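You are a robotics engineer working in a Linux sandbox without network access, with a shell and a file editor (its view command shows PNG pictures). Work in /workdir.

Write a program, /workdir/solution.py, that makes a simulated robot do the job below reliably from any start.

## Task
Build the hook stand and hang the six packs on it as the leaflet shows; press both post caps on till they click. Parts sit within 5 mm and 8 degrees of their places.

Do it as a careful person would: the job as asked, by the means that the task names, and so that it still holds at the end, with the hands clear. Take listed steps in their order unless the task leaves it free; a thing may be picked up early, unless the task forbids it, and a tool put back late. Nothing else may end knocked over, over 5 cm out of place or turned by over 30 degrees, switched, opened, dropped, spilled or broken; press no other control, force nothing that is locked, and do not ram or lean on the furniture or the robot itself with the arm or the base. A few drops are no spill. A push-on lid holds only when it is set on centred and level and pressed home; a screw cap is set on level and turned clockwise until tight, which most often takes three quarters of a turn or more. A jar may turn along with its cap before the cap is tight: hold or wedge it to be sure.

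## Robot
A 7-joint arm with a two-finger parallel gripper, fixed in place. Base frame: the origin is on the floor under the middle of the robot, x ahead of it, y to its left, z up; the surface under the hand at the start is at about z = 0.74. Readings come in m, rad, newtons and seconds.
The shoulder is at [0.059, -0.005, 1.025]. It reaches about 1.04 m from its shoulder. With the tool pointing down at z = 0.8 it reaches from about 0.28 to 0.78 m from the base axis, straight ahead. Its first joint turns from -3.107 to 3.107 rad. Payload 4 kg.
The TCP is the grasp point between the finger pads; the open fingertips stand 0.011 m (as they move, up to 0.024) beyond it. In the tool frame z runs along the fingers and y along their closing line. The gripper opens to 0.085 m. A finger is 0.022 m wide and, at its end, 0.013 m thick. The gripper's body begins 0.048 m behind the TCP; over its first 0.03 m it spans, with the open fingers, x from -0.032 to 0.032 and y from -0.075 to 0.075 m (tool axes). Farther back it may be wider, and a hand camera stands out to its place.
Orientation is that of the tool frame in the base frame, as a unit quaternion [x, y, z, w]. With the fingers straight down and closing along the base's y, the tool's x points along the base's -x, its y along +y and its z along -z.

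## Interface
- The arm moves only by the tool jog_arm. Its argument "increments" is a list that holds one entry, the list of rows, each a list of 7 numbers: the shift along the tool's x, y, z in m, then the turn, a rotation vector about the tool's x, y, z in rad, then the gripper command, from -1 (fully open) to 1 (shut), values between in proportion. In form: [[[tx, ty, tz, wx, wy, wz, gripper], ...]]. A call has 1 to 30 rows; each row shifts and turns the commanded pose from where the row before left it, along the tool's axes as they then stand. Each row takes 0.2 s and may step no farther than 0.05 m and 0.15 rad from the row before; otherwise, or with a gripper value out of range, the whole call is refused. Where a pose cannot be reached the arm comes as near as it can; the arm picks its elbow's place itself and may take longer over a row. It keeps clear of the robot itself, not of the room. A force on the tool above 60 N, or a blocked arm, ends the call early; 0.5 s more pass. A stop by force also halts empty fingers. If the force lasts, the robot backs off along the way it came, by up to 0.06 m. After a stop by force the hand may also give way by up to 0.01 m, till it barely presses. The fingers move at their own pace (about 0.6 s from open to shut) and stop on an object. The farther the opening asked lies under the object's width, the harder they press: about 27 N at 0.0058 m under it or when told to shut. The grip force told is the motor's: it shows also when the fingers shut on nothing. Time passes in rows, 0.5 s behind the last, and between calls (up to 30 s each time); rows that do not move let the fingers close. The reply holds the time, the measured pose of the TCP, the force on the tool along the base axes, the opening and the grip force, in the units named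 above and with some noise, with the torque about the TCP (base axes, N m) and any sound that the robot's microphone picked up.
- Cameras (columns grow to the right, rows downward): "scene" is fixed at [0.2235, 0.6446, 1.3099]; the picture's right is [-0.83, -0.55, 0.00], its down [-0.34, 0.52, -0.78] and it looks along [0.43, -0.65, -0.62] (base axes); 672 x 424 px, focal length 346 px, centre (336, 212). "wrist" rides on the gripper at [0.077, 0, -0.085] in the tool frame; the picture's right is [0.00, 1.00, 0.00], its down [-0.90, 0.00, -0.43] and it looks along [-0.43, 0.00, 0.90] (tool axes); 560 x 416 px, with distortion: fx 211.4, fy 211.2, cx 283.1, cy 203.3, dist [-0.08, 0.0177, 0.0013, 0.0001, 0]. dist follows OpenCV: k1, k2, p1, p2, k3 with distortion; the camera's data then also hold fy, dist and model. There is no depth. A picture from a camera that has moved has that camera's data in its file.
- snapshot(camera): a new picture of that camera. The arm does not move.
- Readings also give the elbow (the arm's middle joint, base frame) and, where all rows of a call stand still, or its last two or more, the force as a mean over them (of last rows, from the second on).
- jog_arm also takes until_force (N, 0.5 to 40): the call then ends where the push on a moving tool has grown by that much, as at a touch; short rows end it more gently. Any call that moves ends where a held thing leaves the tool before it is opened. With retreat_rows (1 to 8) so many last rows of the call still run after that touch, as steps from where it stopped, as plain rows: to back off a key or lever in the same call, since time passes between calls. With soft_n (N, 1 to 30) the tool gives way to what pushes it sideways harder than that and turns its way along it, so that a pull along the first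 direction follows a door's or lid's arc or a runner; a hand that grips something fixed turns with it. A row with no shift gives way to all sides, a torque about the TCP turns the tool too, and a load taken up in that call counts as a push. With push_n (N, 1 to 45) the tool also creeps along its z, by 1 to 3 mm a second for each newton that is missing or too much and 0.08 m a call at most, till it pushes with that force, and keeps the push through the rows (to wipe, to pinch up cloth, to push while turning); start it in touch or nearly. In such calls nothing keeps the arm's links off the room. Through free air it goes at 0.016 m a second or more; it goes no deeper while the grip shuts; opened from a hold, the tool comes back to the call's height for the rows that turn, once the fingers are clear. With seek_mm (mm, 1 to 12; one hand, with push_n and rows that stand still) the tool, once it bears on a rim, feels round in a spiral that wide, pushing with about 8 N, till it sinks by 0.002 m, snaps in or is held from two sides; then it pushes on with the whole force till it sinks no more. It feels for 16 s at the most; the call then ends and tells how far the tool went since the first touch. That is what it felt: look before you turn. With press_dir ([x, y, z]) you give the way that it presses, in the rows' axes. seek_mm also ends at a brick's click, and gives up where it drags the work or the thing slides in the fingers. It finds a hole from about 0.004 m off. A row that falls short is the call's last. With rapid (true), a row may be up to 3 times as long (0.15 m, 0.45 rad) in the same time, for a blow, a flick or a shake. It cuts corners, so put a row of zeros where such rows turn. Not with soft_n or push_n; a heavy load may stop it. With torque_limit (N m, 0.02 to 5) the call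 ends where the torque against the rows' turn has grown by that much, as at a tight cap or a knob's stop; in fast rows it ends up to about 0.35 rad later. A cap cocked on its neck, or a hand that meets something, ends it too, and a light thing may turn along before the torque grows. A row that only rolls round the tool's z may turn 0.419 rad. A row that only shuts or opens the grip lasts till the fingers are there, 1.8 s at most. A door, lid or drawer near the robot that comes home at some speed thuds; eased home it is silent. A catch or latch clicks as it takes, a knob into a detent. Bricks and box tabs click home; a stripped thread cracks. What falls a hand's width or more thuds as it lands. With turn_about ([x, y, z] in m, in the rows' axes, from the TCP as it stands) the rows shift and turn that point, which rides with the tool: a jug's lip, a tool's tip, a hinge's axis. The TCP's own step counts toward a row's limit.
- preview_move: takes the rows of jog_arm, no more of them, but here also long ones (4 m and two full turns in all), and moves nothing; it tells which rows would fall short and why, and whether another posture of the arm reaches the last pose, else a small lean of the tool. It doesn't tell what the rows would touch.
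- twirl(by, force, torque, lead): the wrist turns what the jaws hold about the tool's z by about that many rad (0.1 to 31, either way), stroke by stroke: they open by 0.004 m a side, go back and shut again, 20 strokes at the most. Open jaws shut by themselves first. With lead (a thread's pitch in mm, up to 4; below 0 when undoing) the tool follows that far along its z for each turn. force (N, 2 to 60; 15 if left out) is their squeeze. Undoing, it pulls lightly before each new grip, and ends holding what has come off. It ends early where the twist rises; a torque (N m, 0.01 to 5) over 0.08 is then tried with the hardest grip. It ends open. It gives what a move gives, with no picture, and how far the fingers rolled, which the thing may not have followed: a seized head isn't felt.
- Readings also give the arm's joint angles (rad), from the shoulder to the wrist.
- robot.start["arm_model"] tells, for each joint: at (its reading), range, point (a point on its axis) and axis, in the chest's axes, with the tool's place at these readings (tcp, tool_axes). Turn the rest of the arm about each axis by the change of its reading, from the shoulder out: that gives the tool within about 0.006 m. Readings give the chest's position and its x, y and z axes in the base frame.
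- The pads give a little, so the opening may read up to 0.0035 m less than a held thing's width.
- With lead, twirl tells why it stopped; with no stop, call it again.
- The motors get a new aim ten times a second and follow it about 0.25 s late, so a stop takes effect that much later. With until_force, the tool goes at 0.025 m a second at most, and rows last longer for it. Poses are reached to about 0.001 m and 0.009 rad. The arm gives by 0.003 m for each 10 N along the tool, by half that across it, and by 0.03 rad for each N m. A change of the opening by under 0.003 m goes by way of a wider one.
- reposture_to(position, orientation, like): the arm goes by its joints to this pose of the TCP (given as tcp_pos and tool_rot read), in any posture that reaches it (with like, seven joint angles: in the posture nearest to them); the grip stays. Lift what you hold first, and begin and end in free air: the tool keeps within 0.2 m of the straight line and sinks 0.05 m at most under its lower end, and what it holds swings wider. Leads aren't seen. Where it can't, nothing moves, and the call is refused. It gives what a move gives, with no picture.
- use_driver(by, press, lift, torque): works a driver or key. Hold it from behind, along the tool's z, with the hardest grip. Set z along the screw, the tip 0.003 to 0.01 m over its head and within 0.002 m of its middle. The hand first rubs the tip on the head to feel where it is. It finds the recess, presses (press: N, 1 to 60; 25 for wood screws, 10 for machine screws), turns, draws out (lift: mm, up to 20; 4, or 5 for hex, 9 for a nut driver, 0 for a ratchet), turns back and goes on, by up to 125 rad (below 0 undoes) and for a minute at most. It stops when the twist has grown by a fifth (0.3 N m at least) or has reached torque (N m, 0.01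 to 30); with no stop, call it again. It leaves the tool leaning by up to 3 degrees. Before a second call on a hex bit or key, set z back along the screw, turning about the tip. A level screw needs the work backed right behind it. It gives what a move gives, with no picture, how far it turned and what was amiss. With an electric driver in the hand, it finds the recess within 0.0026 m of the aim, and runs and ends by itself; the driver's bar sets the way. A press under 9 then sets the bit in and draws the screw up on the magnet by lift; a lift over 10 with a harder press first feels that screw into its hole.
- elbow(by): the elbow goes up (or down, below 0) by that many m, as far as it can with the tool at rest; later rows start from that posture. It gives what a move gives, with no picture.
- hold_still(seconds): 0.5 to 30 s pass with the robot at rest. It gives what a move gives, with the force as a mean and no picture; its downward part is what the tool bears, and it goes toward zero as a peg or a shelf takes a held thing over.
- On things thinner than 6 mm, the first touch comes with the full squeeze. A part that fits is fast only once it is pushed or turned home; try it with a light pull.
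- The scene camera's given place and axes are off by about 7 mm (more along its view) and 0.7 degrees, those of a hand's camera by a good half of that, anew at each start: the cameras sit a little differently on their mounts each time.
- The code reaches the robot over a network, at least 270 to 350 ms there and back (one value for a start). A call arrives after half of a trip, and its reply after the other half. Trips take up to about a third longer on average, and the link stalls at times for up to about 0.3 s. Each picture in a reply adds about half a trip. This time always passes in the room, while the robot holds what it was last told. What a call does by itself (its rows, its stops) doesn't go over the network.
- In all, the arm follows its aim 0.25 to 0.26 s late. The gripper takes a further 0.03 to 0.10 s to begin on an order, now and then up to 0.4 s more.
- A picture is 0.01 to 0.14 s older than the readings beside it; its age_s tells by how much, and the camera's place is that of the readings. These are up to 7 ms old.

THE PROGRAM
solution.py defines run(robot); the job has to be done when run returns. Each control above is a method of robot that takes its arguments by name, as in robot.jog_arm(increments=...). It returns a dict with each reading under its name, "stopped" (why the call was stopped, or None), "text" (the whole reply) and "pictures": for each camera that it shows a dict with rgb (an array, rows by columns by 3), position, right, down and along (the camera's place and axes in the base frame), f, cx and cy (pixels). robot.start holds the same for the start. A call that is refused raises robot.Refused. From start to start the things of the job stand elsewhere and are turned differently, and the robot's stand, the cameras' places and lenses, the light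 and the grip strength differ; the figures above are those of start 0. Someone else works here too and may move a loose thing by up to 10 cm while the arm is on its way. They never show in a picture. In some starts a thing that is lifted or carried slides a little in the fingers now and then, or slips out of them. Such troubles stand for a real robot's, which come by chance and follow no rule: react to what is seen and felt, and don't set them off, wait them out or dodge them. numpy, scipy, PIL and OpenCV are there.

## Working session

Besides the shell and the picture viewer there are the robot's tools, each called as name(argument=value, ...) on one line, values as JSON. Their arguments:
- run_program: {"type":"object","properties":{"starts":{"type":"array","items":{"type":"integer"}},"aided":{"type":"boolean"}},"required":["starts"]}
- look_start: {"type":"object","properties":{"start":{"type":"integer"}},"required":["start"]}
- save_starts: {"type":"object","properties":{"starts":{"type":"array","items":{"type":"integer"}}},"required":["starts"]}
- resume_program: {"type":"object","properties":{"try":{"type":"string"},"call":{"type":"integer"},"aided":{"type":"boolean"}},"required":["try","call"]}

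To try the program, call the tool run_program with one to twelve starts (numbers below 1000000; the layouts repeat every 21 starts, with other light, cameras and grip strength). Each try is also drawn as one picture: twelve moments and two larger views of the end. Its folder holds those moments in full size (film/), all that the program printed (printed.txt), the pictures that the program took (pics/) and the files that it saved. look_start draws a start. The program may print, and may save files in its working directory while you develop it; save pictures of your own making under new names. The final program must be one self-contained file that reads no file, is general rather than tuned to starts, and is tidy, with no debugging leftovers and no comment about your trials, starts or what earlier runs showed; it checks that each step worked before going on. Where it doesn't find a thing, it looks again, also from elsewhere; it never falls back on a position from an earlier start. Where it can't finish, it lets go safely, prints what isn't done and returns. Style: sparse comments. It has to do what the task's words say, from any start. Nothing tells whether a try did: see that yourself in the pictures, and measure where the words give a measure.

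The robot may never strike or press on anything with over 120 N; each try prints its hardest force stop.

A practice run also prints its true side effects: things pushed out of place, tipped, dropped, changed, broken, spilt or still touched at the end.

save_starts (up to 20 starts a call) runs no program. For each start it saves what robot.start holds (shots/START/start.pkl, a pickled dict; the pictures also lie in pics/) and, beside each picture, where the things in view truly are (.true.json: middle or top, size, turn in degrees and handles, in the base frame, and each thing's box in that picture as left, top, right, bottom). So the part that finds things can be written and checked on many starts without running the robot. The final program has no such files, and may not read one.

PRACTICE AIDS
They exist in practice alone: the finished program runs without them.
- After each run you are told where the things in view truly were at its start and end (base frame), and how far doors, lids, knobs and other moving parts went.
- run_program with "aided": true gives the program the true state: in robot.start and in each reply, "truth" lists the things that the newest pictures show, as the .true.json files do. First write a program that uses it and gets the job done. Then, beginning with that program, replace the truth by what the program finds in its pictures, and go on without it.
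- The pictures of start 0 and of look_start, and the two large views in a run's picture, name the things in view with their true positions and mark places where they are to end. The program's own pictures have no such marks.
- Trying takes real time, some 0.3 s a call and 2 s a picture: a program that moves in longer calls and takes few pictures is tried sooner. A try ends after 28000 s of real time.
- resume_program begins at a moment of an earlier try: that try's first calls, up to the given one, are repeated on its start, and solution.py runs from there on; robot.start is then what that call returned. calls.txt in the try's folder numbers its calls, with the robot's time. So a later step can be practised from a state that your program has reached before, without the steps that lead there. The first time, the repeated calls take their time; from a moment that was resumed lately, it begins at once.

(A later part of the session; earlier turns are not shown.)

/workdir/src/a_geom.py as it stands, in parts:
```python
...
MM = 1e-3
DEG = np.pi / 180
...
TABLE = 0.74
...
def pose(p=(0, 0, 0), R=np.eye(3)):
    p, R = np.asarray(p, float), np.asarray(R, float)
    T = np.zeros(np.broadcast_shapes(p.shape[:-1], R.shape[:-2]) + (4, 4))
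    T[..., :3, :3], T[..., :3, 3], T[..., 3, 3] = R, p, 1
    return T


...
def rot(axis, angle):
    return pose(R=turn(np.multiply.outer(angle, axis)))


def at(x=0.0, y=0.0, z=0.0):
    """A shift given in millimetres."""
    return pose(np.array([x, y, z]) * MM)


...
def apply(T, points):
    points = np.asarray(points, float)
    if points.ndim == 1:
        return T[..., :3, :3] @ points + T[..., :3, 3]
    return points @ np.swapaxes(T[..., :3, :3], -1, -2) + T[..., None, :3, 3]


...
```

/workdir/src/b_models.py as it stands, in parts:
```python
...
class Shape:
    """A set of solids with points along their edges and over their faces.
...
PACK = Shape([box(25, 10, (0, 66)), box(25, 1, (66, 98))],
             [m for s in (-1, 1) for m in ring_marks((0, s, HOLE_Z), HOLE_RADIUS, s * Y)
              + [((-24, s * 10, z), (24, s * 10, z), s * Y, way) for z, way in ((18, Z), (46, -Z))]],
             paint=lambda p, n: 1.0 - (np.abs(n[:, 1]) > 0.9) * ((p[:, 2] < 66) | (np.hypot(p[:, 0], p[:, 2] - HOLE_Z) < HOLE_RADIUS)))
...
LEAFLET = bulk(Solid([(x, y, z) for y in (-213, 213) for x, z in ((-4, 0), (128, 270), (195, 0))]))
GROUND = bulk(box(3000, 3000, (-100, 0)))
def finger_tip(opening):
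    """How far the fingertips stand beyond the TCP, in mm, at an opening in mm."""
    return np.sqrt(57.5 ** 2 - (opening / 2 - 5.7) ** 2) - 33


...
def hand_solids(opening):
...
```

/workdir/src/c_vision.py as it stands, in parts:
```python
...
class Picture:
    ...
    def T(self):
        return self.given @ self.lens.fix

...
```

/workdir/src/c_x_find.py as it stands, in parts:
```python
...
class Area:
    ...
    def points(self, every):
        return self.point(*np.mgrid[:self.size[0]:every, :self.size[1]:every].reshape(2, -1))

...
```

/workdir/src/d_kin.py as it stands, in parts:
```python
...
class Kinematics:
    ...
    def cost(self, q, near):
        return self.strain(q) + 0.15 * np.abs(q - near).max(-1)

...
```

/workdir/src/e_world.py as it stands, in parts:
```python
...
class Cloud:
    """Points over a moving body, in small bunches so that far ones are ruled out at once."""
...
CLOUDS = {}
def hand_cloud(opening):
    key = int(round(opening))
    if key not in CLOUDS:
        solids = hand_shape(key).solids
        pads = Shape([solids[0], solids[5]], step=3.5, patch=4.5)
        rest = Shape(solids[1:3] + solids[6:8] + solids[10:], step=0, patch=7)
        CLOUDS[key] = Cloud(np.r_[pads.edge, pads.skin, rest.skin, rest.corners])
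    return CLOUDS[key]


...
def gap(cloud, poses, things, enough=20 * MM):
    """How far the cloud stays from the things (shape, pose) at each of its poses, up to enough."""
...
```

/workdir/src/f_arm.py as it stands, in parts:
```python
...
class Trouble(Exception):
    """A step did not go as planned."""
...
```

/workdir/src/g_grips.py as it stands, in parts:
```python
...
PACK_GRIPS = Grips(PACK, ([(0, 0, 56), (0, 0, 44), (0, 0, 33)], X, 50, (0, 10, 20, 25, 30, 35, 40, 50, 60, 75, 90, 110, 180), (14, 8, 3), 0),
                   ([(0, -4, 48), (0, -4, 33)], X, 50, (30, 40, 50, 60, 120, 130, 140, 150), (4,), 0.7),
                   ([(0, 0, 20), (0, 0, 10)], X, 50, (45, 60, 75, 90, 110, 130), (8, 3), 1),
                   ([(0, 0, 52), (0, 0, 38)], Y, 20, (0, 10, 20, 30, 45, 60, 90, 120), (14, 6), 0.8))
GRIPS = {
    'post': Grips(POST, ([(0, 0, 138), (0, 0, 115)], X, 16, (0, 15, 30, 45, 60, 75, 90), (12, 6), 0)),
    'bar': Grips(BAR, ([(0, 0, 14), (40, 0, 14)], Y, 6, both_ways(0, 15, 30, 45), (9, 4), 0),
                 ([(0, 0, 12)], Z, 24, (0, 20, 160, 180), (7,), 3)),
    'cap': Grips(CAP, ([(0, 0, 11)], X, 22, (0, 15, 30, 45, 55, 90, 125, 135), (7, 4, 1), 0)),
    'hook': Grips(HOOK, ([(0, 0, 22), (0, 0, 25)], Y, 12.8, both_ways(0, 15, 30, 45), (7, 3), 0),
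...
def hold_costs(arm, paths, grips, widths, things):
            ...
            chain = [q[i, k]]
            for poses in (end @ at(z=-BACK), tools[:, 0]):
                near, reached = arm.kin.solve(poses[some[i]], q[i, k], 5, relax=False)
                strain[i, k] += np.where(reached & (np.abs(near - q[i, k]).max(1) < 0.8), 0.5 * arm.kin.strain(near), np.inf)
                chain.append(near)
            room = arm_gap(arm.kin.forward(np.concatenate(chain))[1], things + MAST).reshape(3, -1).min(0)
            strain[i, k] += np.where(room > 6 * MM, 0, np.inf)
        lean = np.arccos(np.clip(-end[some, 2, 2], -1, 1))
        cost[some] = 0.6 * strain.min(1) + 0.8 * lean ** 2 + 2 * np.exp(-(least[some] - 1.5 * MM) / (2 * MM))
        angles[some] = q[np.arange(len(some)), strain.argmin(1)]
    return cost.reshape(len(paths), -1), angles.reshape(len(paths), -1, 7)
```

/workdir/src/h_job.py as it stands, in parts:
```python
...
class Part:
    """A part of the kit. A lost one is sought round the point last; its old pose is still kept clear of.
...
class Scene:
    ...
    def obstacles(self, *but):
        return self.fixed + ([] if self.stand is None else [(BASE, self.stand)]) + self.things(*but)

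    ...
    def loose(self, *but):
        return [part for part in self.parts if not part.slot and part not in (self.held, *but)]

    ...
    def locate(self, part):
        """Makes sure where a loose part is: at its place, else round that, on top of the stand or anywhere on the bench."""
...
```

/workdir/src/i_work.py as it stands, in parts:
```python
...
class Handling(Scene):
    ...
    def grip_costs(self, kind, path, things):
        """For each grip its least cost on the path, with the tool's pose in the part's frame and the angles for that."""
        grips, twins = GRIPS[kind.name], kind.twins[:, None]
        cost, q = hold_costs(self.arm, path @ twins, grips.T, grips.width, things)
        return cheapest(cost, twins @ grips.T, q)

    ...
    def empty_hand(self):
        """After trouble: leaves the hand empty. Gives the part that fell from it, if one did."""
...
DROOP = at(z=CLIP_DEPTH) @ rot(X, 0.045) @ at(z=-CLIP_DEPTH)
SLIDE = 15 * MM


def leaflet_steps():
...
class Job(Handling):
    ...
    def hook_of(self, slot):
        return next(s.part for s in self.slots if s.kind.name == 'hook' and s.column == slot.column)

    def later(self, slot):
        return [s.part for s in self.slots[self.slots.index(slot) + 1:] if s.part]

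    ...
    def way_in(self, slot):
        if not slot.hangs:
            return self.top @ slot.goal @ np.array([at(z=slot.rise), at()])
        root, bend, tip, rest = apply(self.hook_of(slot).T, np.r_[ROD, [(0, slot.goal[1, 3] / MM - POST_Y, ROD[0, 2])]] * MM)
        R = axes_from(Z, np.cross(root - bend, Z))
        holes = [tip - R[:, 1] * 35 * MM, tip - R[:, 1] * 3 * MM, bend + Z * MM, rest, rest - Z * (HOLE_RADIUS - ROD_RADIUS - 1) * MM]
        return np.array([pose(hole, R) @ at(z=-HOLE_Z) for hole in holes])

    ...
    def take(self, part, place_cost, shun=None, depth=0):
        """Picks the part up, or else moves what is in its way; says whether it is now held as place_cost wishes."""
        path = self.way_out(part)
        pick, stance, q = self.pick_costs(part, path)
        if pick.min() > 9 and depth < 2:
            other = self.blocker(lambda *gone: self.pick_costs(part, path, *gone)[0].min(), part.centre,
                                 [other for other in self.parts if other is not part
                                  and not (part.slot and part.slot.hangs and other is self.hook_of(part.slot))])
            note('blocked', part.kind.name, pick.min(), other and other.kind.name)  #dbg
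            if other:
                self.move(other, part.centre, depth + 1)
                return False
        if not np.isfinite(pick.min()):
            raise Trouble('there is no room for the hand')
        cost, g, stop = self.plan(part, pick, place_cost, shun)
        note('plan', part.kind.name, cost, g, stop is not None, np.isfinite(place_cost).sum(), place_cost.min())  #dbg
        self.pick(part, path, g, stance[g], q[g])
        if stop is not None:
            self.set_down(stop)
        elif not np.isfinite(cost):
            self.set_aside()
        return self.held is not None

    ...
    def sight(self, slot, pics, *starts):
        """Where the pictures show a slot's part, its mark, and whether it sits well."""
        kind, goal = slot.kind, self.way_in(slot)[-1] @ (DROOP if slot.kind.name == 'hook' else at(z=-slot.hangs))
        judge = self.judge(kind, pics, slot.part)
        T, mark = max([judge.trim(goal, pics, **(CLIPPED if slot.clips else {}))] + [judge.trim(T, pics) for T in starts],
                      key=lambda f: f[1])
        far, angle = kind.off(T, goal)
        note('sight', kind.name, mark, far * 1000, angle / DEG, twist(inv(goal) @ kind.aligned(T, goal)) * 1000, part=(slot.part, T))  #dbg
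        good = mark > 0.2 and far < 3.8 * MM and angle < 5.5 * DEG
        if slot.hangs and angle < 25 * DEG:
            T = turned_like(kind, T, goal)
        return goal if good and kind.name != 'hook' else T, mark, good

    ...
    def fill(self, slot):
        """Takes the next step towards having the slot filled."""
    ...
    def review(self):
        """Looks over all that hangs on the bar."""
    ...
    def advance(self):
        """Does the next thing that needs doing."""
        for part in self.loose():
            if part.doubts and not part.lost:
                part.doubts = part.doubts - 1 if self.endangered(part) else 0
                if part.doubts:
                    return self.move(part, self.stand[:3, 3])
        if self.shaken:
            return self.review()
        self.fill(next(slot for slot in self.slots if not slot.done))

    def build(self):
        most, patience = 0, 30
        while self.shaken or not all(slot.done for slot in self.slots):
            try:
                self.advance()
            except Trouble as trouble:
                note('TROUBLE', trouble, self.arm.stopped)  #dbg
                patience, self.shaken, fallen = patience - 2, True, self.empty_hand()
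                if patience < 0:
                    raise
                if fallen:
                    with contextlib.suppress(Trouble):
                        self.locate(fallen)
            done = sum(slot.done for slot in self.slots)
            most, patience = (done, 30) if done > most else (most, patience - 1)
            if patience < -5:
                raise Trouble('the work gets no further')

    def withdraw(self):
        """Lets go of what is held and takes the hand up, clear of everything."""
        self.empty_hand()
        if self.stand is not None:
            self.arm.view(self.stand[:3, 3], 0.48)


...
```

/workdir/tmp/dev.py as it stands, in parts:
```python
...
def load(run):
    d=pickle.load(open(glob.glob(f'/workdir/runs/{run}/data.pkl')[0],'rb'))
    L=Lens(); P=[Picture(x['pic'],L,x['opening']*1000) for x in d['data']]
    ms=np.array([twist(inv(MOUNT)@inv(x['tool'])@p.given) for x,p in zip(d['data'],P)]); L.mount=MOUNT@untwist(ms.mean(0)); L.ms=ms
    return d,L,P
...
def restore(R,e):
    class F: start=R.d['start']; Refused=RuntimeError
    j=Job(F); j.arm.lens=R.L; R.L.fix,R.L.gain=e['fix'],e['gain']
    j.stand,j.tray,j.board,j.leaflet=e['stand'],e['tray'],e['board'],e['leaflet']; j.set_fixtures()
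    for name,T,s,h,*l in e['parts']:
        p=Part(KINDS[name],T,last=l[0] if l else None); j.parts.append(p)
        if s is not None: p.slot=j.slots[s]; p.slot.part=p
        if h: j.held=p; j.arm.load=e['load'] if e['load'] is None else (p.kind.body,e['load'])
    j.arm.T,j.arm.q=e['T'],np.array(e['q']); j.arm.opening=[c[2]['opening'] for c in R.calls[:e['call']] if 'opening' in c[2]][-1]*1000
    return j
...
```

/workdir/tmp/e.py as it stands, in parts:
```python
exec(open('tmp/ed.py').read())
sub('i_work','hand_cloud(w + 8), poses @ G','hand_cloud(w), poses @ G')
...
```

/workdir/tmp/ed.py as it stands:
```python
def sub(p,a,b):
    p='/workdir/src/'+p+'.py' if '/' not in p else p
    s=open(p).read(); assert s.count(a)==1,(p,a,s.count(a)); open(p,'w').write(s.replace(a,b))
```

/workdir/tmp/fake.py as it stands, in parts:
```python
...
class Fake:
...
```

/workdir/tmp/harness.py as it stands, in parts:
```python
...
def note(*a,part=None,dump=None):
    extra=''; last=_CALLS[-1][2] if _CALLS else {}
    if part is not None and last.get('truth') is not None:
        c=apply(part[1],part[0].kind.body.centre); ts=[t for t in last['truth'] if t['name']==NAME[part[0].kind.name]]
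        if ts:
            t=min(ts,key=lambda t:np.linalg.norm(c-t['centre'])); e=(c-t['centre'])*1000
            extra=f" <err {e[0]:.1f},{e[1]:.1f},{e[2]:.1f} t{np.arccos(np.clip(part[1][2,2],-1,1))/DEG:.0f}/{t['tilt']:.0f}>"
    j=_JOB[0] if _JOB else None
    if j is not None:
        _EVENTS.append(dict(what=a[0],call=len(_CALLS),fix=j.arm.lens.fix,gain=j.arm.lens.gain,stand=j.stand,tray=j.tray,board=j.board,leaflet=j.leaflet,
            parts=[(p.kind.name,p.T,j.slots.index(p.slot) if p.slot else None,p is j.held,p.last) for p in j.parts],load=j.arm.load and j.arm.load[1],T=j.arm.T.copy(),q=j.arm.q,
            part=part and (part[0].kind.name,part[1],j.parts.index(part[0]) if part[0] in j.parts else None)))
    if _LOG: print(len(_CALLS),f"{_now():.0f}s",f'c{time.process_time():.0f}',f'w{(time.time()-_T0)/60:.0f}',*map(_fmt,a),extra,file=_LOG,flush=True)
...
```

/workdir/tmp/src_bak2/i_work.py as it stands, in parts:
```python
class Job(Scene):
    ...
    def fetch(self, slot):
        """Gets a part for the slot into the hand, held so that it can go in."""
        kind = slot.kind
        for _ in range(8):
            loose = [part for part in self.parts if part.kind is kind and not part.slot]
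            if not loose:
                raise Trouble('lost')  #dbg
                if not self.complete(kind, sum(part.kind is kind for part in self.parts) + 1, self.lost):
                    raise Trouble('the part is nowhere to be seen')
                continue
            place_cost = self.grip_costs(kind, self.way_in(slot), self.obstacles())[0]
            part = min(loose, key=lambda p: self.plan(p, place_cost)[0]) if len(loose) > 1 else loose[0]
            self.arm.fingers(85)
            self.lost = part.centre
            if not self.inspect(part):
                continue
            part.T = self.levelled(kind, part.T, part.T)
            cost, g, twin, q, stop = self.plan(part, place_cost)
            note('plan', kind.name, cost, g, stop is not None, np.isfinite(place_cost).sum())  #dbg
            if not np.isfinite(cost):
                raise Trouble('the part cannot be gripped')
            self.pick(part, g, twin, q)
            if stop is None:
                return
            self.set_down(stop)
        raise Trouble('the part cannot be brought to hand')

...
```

```bash
cd /workdir; export OMP_NUM_THREADS=1; python - <<'E'
exec(open('tmp/ed.py').read())
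sub('i_work',"""                                 [other for other in self.parts if other is not part
                                  and not (part.slot and part.slot.hangs and other is self.hook_of(part.slot))])
""","""                                 self.loose() + self.later(part.slot) if part.slot else [p for p in self.parts if p is not part])
""")
sub('i_work',"""        for part in self.loose():
            if part.doubts and not part.lost:""","""        if self.shaken:
            return self.review()
        for part in self.loose():
            if part.doubts and not part.lost:""")
sub('i_work',"""        if self.shaken:
            return self.review()
        self.fill(next""","""        self.fill(next""")
s=open('src/i_work.py').read()
a=s.index("    def build(self):"); b=s.index("    def withdraw(")
s=s[:a]+'''    def build(self):
        most, patience, reason = 0, PATIENCE, 'the work gets no further'
        while self.shaken or not all(slot.done for slot in self.slots):
            if patience < 0:
                raise Trouble(reason)
            try:
                self.advance()
            except Trouble as trouble:
                note('TROUBLE', trouble, self.arm.stopped)  #dbg
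                patience, reason, self.shaken, fallen = patience - 3, str(trouble), True, self.empty_hand()
                if fallen:
                    with contextlib.suppress(Trouble):
                        self.locate(fallen)
            done = sum(slot.done for slot in self.slots)
            most, patience = (done, PATIENCE) if done > most else (most, patience - 1)

'''+s[b:]
s=s.replace("SLIDE = 15 * MM\n","SLIDE = 15 * MM\nPATIENCE = 40\n")
s=s.replace("""        kind, goal = slot.kind, self.way_in(slot)[-1] @ (DROOP if slot.kind.name == 'hook' else at(z=-slot.hangs))
        judge""","""        kind = slot.kind
        goal = self.way_in(slot)[-1] @ (DROOP if kind.name == 'hook' else at(z=-1) if slot.hangs else at())
        judge""")
open('src/i_work.py','w').write(s)
E
sed -i 's/j.stand,j.tray,j.board,j.leaflet=e/j.top=e.get("top",e["stand"]); j.stand,j.tray,j.board,j.leaflet=e/; s/p.slot.part=p$/p.slot.part=p; p.slot.done=True/' tmp/dev.py
sed -i 's/stand=j.stand,tray/stand=j.stand,top=j.top,tray/' tmp/harness.py
cat tmp/fake.py | head -30
cat > tmp/t48.py <<'E'
exec(open('tmp/dev.py').read())
exec(open('tmp/fake.py').read().split('\n',1)[1])
for n in eval(sys.argv[1]):
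    st=pickle.load(open(f'shots/{n}/start.pkl','rb')); j=Job(Fake(n))
    th=[t for f in glob.glob(f'shots/{n}/**/*.true.json',recursive=True) for t in (lambda d:d if isinstance(d,list) else d['things'])(json.load(open(f)))]
    t=[t for t in th if 'base' in t['name']][0]; j.stand=j.top=pose([*t['centre'][:2],TABLE])@rot(Z,t['yaw']*DEG)
    j.fixed=[(GROUND,pose(Z*TABLE))]; out=[]
    if os.path.exists(f'tmp/found{n}.pkl'): j.fixed.append((LEAFLET,dict(pickle.load(open(f'tmp/found{n}.pkl','rb')))['leaflet']))
    for s in j.slots:
        if s.hangs:
            G=PACK_GRIPS; way=j.way_in(s); c,stance,q=j.grip_costs(s.kind,way,j.obstacles()); c=c+G.cost
            packs=[th for th in j.obstacles() if th[0] is PACK]
            ok=np.nonzero(np.isfinite(c))[0]
            if packs and len(ok):
                cl=np.array([gap(hand_cloud(G.width[g]+8),np.array([way[-1]@stance[g]@at(z=-b) for b in (0,20,40)]),packs,12*MM).min() for g in ok])*1000
                k=c[ok].argmin(); good=cl>5; k2=np.where(good,c[ok],np.inf).argmin()
                f=lambda k:f"{c[ok[k]]:.1f}@{np.arccos(-G.T[ok[k]][2,2])/DEG:.0f}/{cl[k]:.0f}"
                out.append(f(k)+('' if k==k2 else '>'+f(k2) if good.any() else '>X'))
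            else: out.append(f'{c.min():.1f}')
        p=Part(s.kind,j.way_in(s)[-1]@(DROOP if s.kind.name=='hook' else np.eye(4))); p.slot=s; s.part=p; j.parts.append(p)
    print(n,j.stand[:2,3].round(2),round(t['yaw']),' | '.join(out),flush=True)
E
(python tmp/t48.py "range(0,11)" > tmp/o1 & python tmp/t48.py "range(11,21)" > tmp/o2; wait); cat tmp/o1 tmp/o2
```

```text
exec(open('tmp/dev.py').read())
class Fake:
    class Refused(Exception): pass
    def __init__(s,n):
        s.start=pickle.load(open(f'shots/{n}/start.pkl','rb')); s.start['truth']=json.load(open(f'shots/{n}/pics/000_scene.true.json'))['things']
        s.k=Kinematics(s.start); s.q=np.array(s.start['joint angles']); s.n=0
    def rep(s):
        T=s.k.forward(s.q[None])[0][0]; s.T=T; s.n+=1
        return dict(s.start,tcp_pos=T[:3,3],tool_rot=Rotation.from_matrix(T[:3,:3]).as_quat(),time_s=s.n,**{'joint angles':s.q})
    def jog_arm(s,increments,**k):
        s.rep(); T=s.T
        for r in increments[0]: T=T@untwist(np.array(r[:6])); s.q=s.k.solve(T[None],s.q[None],8,False)[0][0]
        return s.rep()
    def reposture_to(s,position,orientation,like): s.q=np.array(like); return s.rep()
    def hold_still(s,seconds): return s.rep()
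    def snapshot(s,camera):
        C=s.T@MOUNT; return dict(pictures=dict(wrist=dict(s.start['pictures']['wrist'],position=C[:3,3],right=C[:3,0],along=C[:3,2])))
0 [0.51 0.04] 177 0.7 | 1.2@35/7 | 1.3@35/7 | 0.4@0/12 | 1.2@35/5 | 1.2@35/5
1 [0.52 0.11] -93 0.8 | 1.9@25/5>1.9@30/5 | 2.1@25/5>X | 0.5@0/12 | 1.9@25/5>2.0@30/5 | 2.0@0/2
2 [0.55 0.07] -95 0.9 | 1.8@30/6 | 2.0@30/6 | 0.5@0/12 | 1.9@30/6 | 2.0@0/2>2.1@30/6
3 [0.41 0.44] -41 0.9 | 1.8@30/5 | 1.6@30/6 | 0.5@0/12 | 1.8@30/5 | 1.7@30/6
4 [0.53 0.12] -90 0.8 | 1.9@25/5>1.9@30/5 | 2.0@25/5>2.1@30/5 | 0.5@0/12 | 1.9@25/5>2.0@30/5 | 2.0@0/2>2.3@30/5
5 [0.33 0.42] -137 0.7 | 1.3@35/7 | 1.3@35/7 | 0.4@0/12 | 1.2@35/5 | 1.2@35/5
6 [0.38 0.46] -46 0.9 | 1.6@30/5 | 1.7@30/5 | 0.5@0/12 | 1.6@35/5 | 1.8@30/5
7 [ 0.39 -0.26] -133 1.0 | 2.1@0/2 | 2.9@20/3>X | 0.5@0/12 | 2.1@0/2 | 2.1@0/2
8 [0.44 0.12] -67 1.1 | 2.0@0/2 | 2.5@25/5>X | 0.5@0/12 | 2.0@0/2 | 2.0@0/2
9 [0.55 0.15] -91 0.8 | 1.7@30/5 | 1.9@25/5>1.9@30/5 | 0.5@0/12 | 1.7@30/5 | 1.9@25/5>2.0@30/5
10 [0.46 0.01] 95 0.8 | 1.5@30/5 | 1.5@30/5 | 0.5@0/12 | 1.5@30/5 | 1.6@30/5
11 [0.6  0.13] -93 0.7 | 1.6@30/5 | 1.7@30/5 | 0.5@0/12 | 1.6@35/5 | 1.8@30/5
12 [0.52 0.06] -77 1.0 | 2.0@0/2 | 2.0@30/6 | 0.5@0/12 | 2.0@0/2 | 2.0@0/2>2.1@30/6
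13 [0.5  0.18] -88 0.8 | 1.9@30/5 | 2.2@25/5>X | 0.5@0/12 | 1.9@30/5 | 2.0@0/2
14 [0.56 0.06] 164 0.8 | 1.3@35/7 | 1.3@35/7 | 0.4@0/12 | 1.3@35/5 | 1.2@35/5
15 [0.62 0.19] -98 0.6 | 1.4@35/7 | 1.5@35/7 | 0.4@0/12 | 1.4@35/5 | 1.5@35/5
16 [0.47 0.08] -92 1.0 | 2.1@0/2 | 2.9@10/2 | 0.5@0/12 | 2.1@0/2 | 2.1@0/2
17 [0.29 0.4 ] -134 0.7 | 1.2@35/7 | 2.3@20/3>X | 0.3@0/12 | 1.2@35/5 | 1.9@0/2
18 [0.47 0.14] -92 0.9 | 2.0@0/2 | 2.8@20/3>X | 0.5@0/12 | 2.0@0/2 | 2.1@0/2
19 [0.55 0.22] -96 0.6 | 1.4@30/6 | 1.6@30/6 | 0.4@0/12 | 1.4@35/6 | 1.7@30/6
20 [0.51 0.13] -99 0.8 | 1.8@30/5 | 2.3@25/5>X | 0.5@0/12 | 1.9@25/5>1.9@30/5 | 2.1@0/2
```

```bash
cd /workdir; export OMP_NUM_THREADS=1; cat > tmp/t49.py <<'E'
exec(open('tmp/dev.py').read())
G=PACK_GRIPS
nb=[(PACK,at(80)),(PACK,at(-80))]
for g in range(len(G.T)):
    T=G.T[g]; ang=np.arccos(-T[2,2])/DEG
    if ang<32 and G.width[g]==50 and T[0,1]>0:
        r=[gap(hand_cloud(50+w),T[None],nb,12*MM)[0]*1000 for w in (0,6,8,10)]
        tip=apply(T,Z*finger_tip(50)*MM)*1000
        if r[1]>0: print(g,round(ang),tip.round(1),G.cost[g].round(2),np.round(r,1))
S=hand_solids(58)
T=G.T[[g for g in range(len(G.T)) if G.T[g][2,2]<-.999 and G.width[g]==50][0]]
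print([ (k,(s.corners[:,1:]*1000).round(1)[:len(s.corners)//2].tolist()) for k,s in enumerate(S[:2])])
E
python tmp/t49.py
```

```text
0 0 [ 0.  0. 48.] 0.25 [-0.1  0.5  1.  -0.2]
2 0 [ 0.  0. 53.] 0.5 [3.6 2.4 2.4 0.1]
4 10 [ 0.   1.4 48.1] 0.35 [ 1.4  1.7  1.6 -0.9]
5 10 [ 0.   0.5 53. ] 0.6 [2.7 2.2 1.6 0.3]
7 20 [ 0.   2.7 48.5] 0.46 [ 1.3  0.9 -0.1  2.1]
9 20 [ 0.   1.  53.2] 0.71 [3.1 2.3 2.7 2.4]
11 25 [ 0.   5.9 43.3] 0.26 [ 1.1  0.9 -0.1  2. ]
12 25 [ 0.   3.4 48.7] 0.51 [3.6 2.  2.2 3.4]
14 25 [ 0.   1.3 53.3] 0.76 [5.8 4.1 4.3 5.5]
16 30 [ 0.   4.  49.1] 0.56 [7.4 5.4 5.6 6.4]
18 30 [ 0.   1.5 53.4] 0.81 [7.9 6.7 5.7 8.9]
62 20 [ 0.   1.  41.2] 0.96 [1.6 0.9 0.4 2.3]
63 25 [ 0.   3.4 36.7] 0.76 [3.6 2.  2.2 3.4]
65 30 [ 0.   4.  37.1] 0.81 [7.4 5.4 5.6 5.6]
67 30 [ 0.   1.5 41.4] 1.06 [7.9 6.7 5.7 7.9]
111 25 [ 0.   3.4 25.7] 1.01 [3.6 1.8 1.6 2.4]
113 30 [ 0.   4.  26.1] 1.06 [3.9 2.2 1.6 2.4]
115 30 [ 0.   1.5 30.4] 1.31 [4.7 4.2 4.6 5.4]
163 30 [ 0.  -2.  44.5] 1.01 [10.6  8.5  8.7 10. ]
177 30 [ 0.  -2.  29.5] 1.26 [7.4 5.5 5.7 4.5]
[(0, [[29.0, 19.6], [37.0, 19.6], [42.0, 14.6], [42.0, -18.4], [29.0, -18.4]]), (1, [[31.0, -16.4], [43.0, -10.4], [61.0, -29.4], [57.0, -37.4], [31.0, -30.4]])]
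```

```bash
cd /workdir; export OMP_NUM_THREADS=1; python - <<'E'
exec(open('tmp/ed.py').read())
sub('e_world',"""        pads = Shape([solids[0], solids[5]], step=3.5, patch=4.5)
        rest = Shape(solids[1:3] + solids[6:8] + solids[10:], step=0, patch=7)
        CLOUDS[key] = Cloud(np.r_[pads.edge, pads.skin, rest.skin, rest.corners])
""","""        tips = Shape(solids[0:2] + solids[5:7], step=3, patch=3.5)
        rest = Shape([solids[2], solids[7]] + solids[10:], step=0, patch=7)
        CLOUDS[key] = Cloud(np.r_[tips.edge, tips.skin, rest.skin, rest.corners])
""")
sub('g_grips',"""                   ([(0, -4, 48)""","""                   ([(0, 0, 64)], X, 50, (0, 10, 20, 25), (6, 3.5), 0.7),
                   ([(0, -4, 48)""")
sub('g_grips',"2 * np.exp(-(least[some] - 1.5 * MM) / (2 * MM))","3 * np.exp(-(least[some] - 1.5 * MM) / (1.7 * MM))")
E
python - <<'E'
import time; t=time.time()
exec(open('/workdir/tmp/dev.py').read()); print(time.time()-t, hand_cloud(50).points.shape, {k:len(v.T) for k,v in GRIPS.items()})
E
python tmp/t49.py | head -24;  (python tmp/t48.py "range(0,11)" > tmp/o1 & python tmp/t48.py "range(11,21)" > tmp/o2; wait); cat tmp/o1 tmp/o2
```

```text
5.647807836532593 (128, 24, 3) {'post': 48, 'bar': 50, 'cap': 48, 'hook': 170, 'sign': 27, 'blue': 318, 'orange': 318, 'green': 318}
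2 0 [ 0.  0. 53.] 0.5 [1.4 0.6 0.4 1. ]
4 10 [ 0.   1.4 48.1] 0.35 [-0.   0.6  0.  -0.4]
5 10 [ 0.   0.5 53. ] 0.6 [1.7 0.6 0.4 0.5]
9 20 [ 0.   1.  53.2] 0.71 [2.5 1.1 1.  1. ]
12 25 [ 0.   3.4 48.7] 0.51 [2.3 1.6 1.2 1.4]
14 25 [ 0.   1.3 53.3] 0.76 [3.5 3.1 2.9 2.6]
16 30 [ 0.   4.  49.1] 0.56 [4.7 3.8 3.4 3.7]
18 30 [ 0.   1.5 53.4] 0.81 [6.2 5.7 5.  5.1]
62 20 [ 0.   1.  41.2] 0.96 [1.  0.2 0.1 0. ]
63 25 [ 0.   3.4 36.7] 0.76 [2.3 1.6 1.2 1.4]
65 30 [ 0.   4.  37.1] 0.81 [4.7 3.8 3.4 3.7]
67 30 [ 0.   1.5 41.4] 1.06 [6.2 5.7 5.  5.1]
111 25 [ 0.   3.4 25.7] 1.01 [2.3 1.6 1.2 1.4]
113 30 [ 0.   4.  26.1] 1.06 [3.2 2.1 1.2 1.6]
115 30 [ 0.   1.5 30.4] 1.31 [5.3 4.6 3.9 3.4]
163 0 [ 0.  0. 58.] 0.7 [3.5 3.4 2.7 2.4]
165 0 [ 0.   0.  60.5] 0.95 [5.4 3.7 3.9 3. ]
167 10 [ 0.   1.  58.1] 0.8 [3.7 3.4 3.6 1.9]
169 10 [ 0.   0.6 60.6] 1.05 [5.3 4.6 3.9 3. ]
171 20 [ 0.   2.1 58.4] 0.91 [4.1 4.  3.6 2.8]
173 20 [ 0.   1.2 60.7] 1.16 [5.5 4.6 3.8 4.6]
175 25 [ 0.   2.5 58.6] 0.96 [4.5 4.  3.7 3.1]
177 25 [ 0.   1.5 60.8] 1.21 [6.2 5.5 4.5 4.5]
179 30 [ 0.  -2.  44.5] 1.01 [8.6 7.5 7.3 7.5]
0 [0.51 0.04] 177 0.7 | 1.4@35/5 | 1.4@35/5 | 0.4@0/12 | 1.4@40/7 | 1.4@40/7
1 [0.52 0.11] -93 0.8 | 1.9@0/4>2.2@30/7 | 2.0@10/4>X | 0.5@0/12 | 2.0@0/4>2.3@30/7 | 1.9@0/4>X
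2 [0.55 0.07] -95 0.9 | 1.9@0/4>2.2@30/7 | 2.0@10/4>2.4@30/7 | 0.5@0/12 | 1.9@0/4>2.2@30/7 | 1.9@0/4>2.5@30/7
3 [0.41 0.44] -41 0.9 | 1.9@0/4>2.0@35/5 | 1.9@10/4>2.0@35/5 | 0.5@0/12 | 1.9@0/4>2.0@30/7 | 1.9@0/4>2.0@30/7
4 [0.53 0.12] -90 0.8 | 1.9@0/4>2.2@30/5 | 2.0@10/4>X | 0.5@0/12 | 1.9@0/4>2.2@30/7 | 1.9@0/4>X
5 [0.33 0.42] -137 0.7 | 1.4@35/5 | 1.4@35/5 | 0.4@0/12 | 1.4@40/7 | 1.4@35/5
6 [0.38 0.46] -46 0.8 | 1.8@35/5 | 2.0@35/5 | 0.5@0/12 | 1.9@35/5 | 1.9@0/4>2.0@30/7
7 [ 0.39 -0.26] -133 1.0 | 2.0@0/4>X | 2.1@10/4 | 0.5@0/12 | 2.0@0/4>X | 2.0@0/4>X
8 [0.44 0.12] -67 1.1 | 1.9@0/4>X | 2.0@10/4>3.0@25/5 | 0.5@0/12 | 1.9@0/4>X | 1.9@0/4>3.1@25/5
9 [0.55 0.15] -91 0.7 | 1.9@35/5 | 2.0@10/4>2.2@30/7 | 0.5@0/12 | 1.9@0/4>1.9@35/5 | 1.9@0/4>2.2@30/7
10 [0.46 0.01] 95 0.8 | 1.8@30/7 | 1.8@30/7 | 0.5@0/12 | 1.8@30/7 | 1.8@30/7
11 [0.6  0.13] -93 0.7 | 1.8@35/5 | 1.9@35/5 | 0.5@0/12 | 1.8@35/5 | 1.9@0/4>2.0@30/7
12 [0.52 0.06] -77 1.0 | 1.9@0/4>2.7@25/5 | 1.9@10/4>2.4@30/7 | 0.5@0/12 | 1.9@0/4>X | 1.9@0/4>2.5@30/7
13 [0.5  0.18] -88 0.8 | 1.9@0/4>2.1@35/5 | 2.0@10/4>2.6@25/5 | 0.5@0/12 | 2.0@0/4>2.2@30/7 | 1.9@0/4>2.7@25/5
14 [0.56 0.06] 164 0.8 | 1.5@35/5 | 1.5@35/5 | 0.4@0/12 | 1.5@35/5 | 1.5@40/7
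15 [0.62 0.19] -98 0.6 | 1.6@35/5 | 1.7@35/5 | 0.4@0/12 | 1.5@40/7 | 1.8@35/5
16 [0.47 0.08] -92 1.0 | 2.0@0/4>X | 2.1@10/4 | 0.5@0/12 | 2.0@0/4>X | 2.0@0/4>X
17 [0.29 0.4 ] -134 0.7 | 1.4@35/5 | 1.9@10/4>X | 0.3@0/12 | 1.4@35/5 | 1.8@0/4>X
18 [0.47 0.14] -92 0.9 | 1.9@0/4>X | 2.1@10/4 | 0.5@0/12 | 1.9@0/4>X | 2.0@0/4>X
19 [0.55 0.22] -96 0.6 | 1.7@35/5 | 1.9@10/4>1.9@35/5 | 0.4@0/12 | 1.6@40/7 | 1.9@0/4>2.0@30/7
20 [0.51 0.13] -99 0.8 | 2.0@0/4>2.1@35/5 | 2.1@10/4>2.7@25/5 | 0.5@0/12 | 2.0@0/4>2.1@30/7 | 2.0@0/4>2.8@25/5
```

```bash
cd /workdir && wc -l src/*.py tmp/harness.py && cat build.sh
```

```text
    98 src/a_geom.py
   192 src/b_models.py
   326 src/c_vision.py
   248 src/c_x_find.py
    91 src/d_kin.py
    64 src/e_world.py
   248 src/f_arm.py
    81 src/g_grips.py
   263 src/h_job.py
   612 src/i_work.py
    48 tmp/harness.py
  2271 total
#!/bin/bash
cd /workdir
if [ "$1" = final ]; then cat src/*.py | grep -v '#dbg' > solution.py; else cat src/*.py tmp/harness.py > solution.py; fi
```

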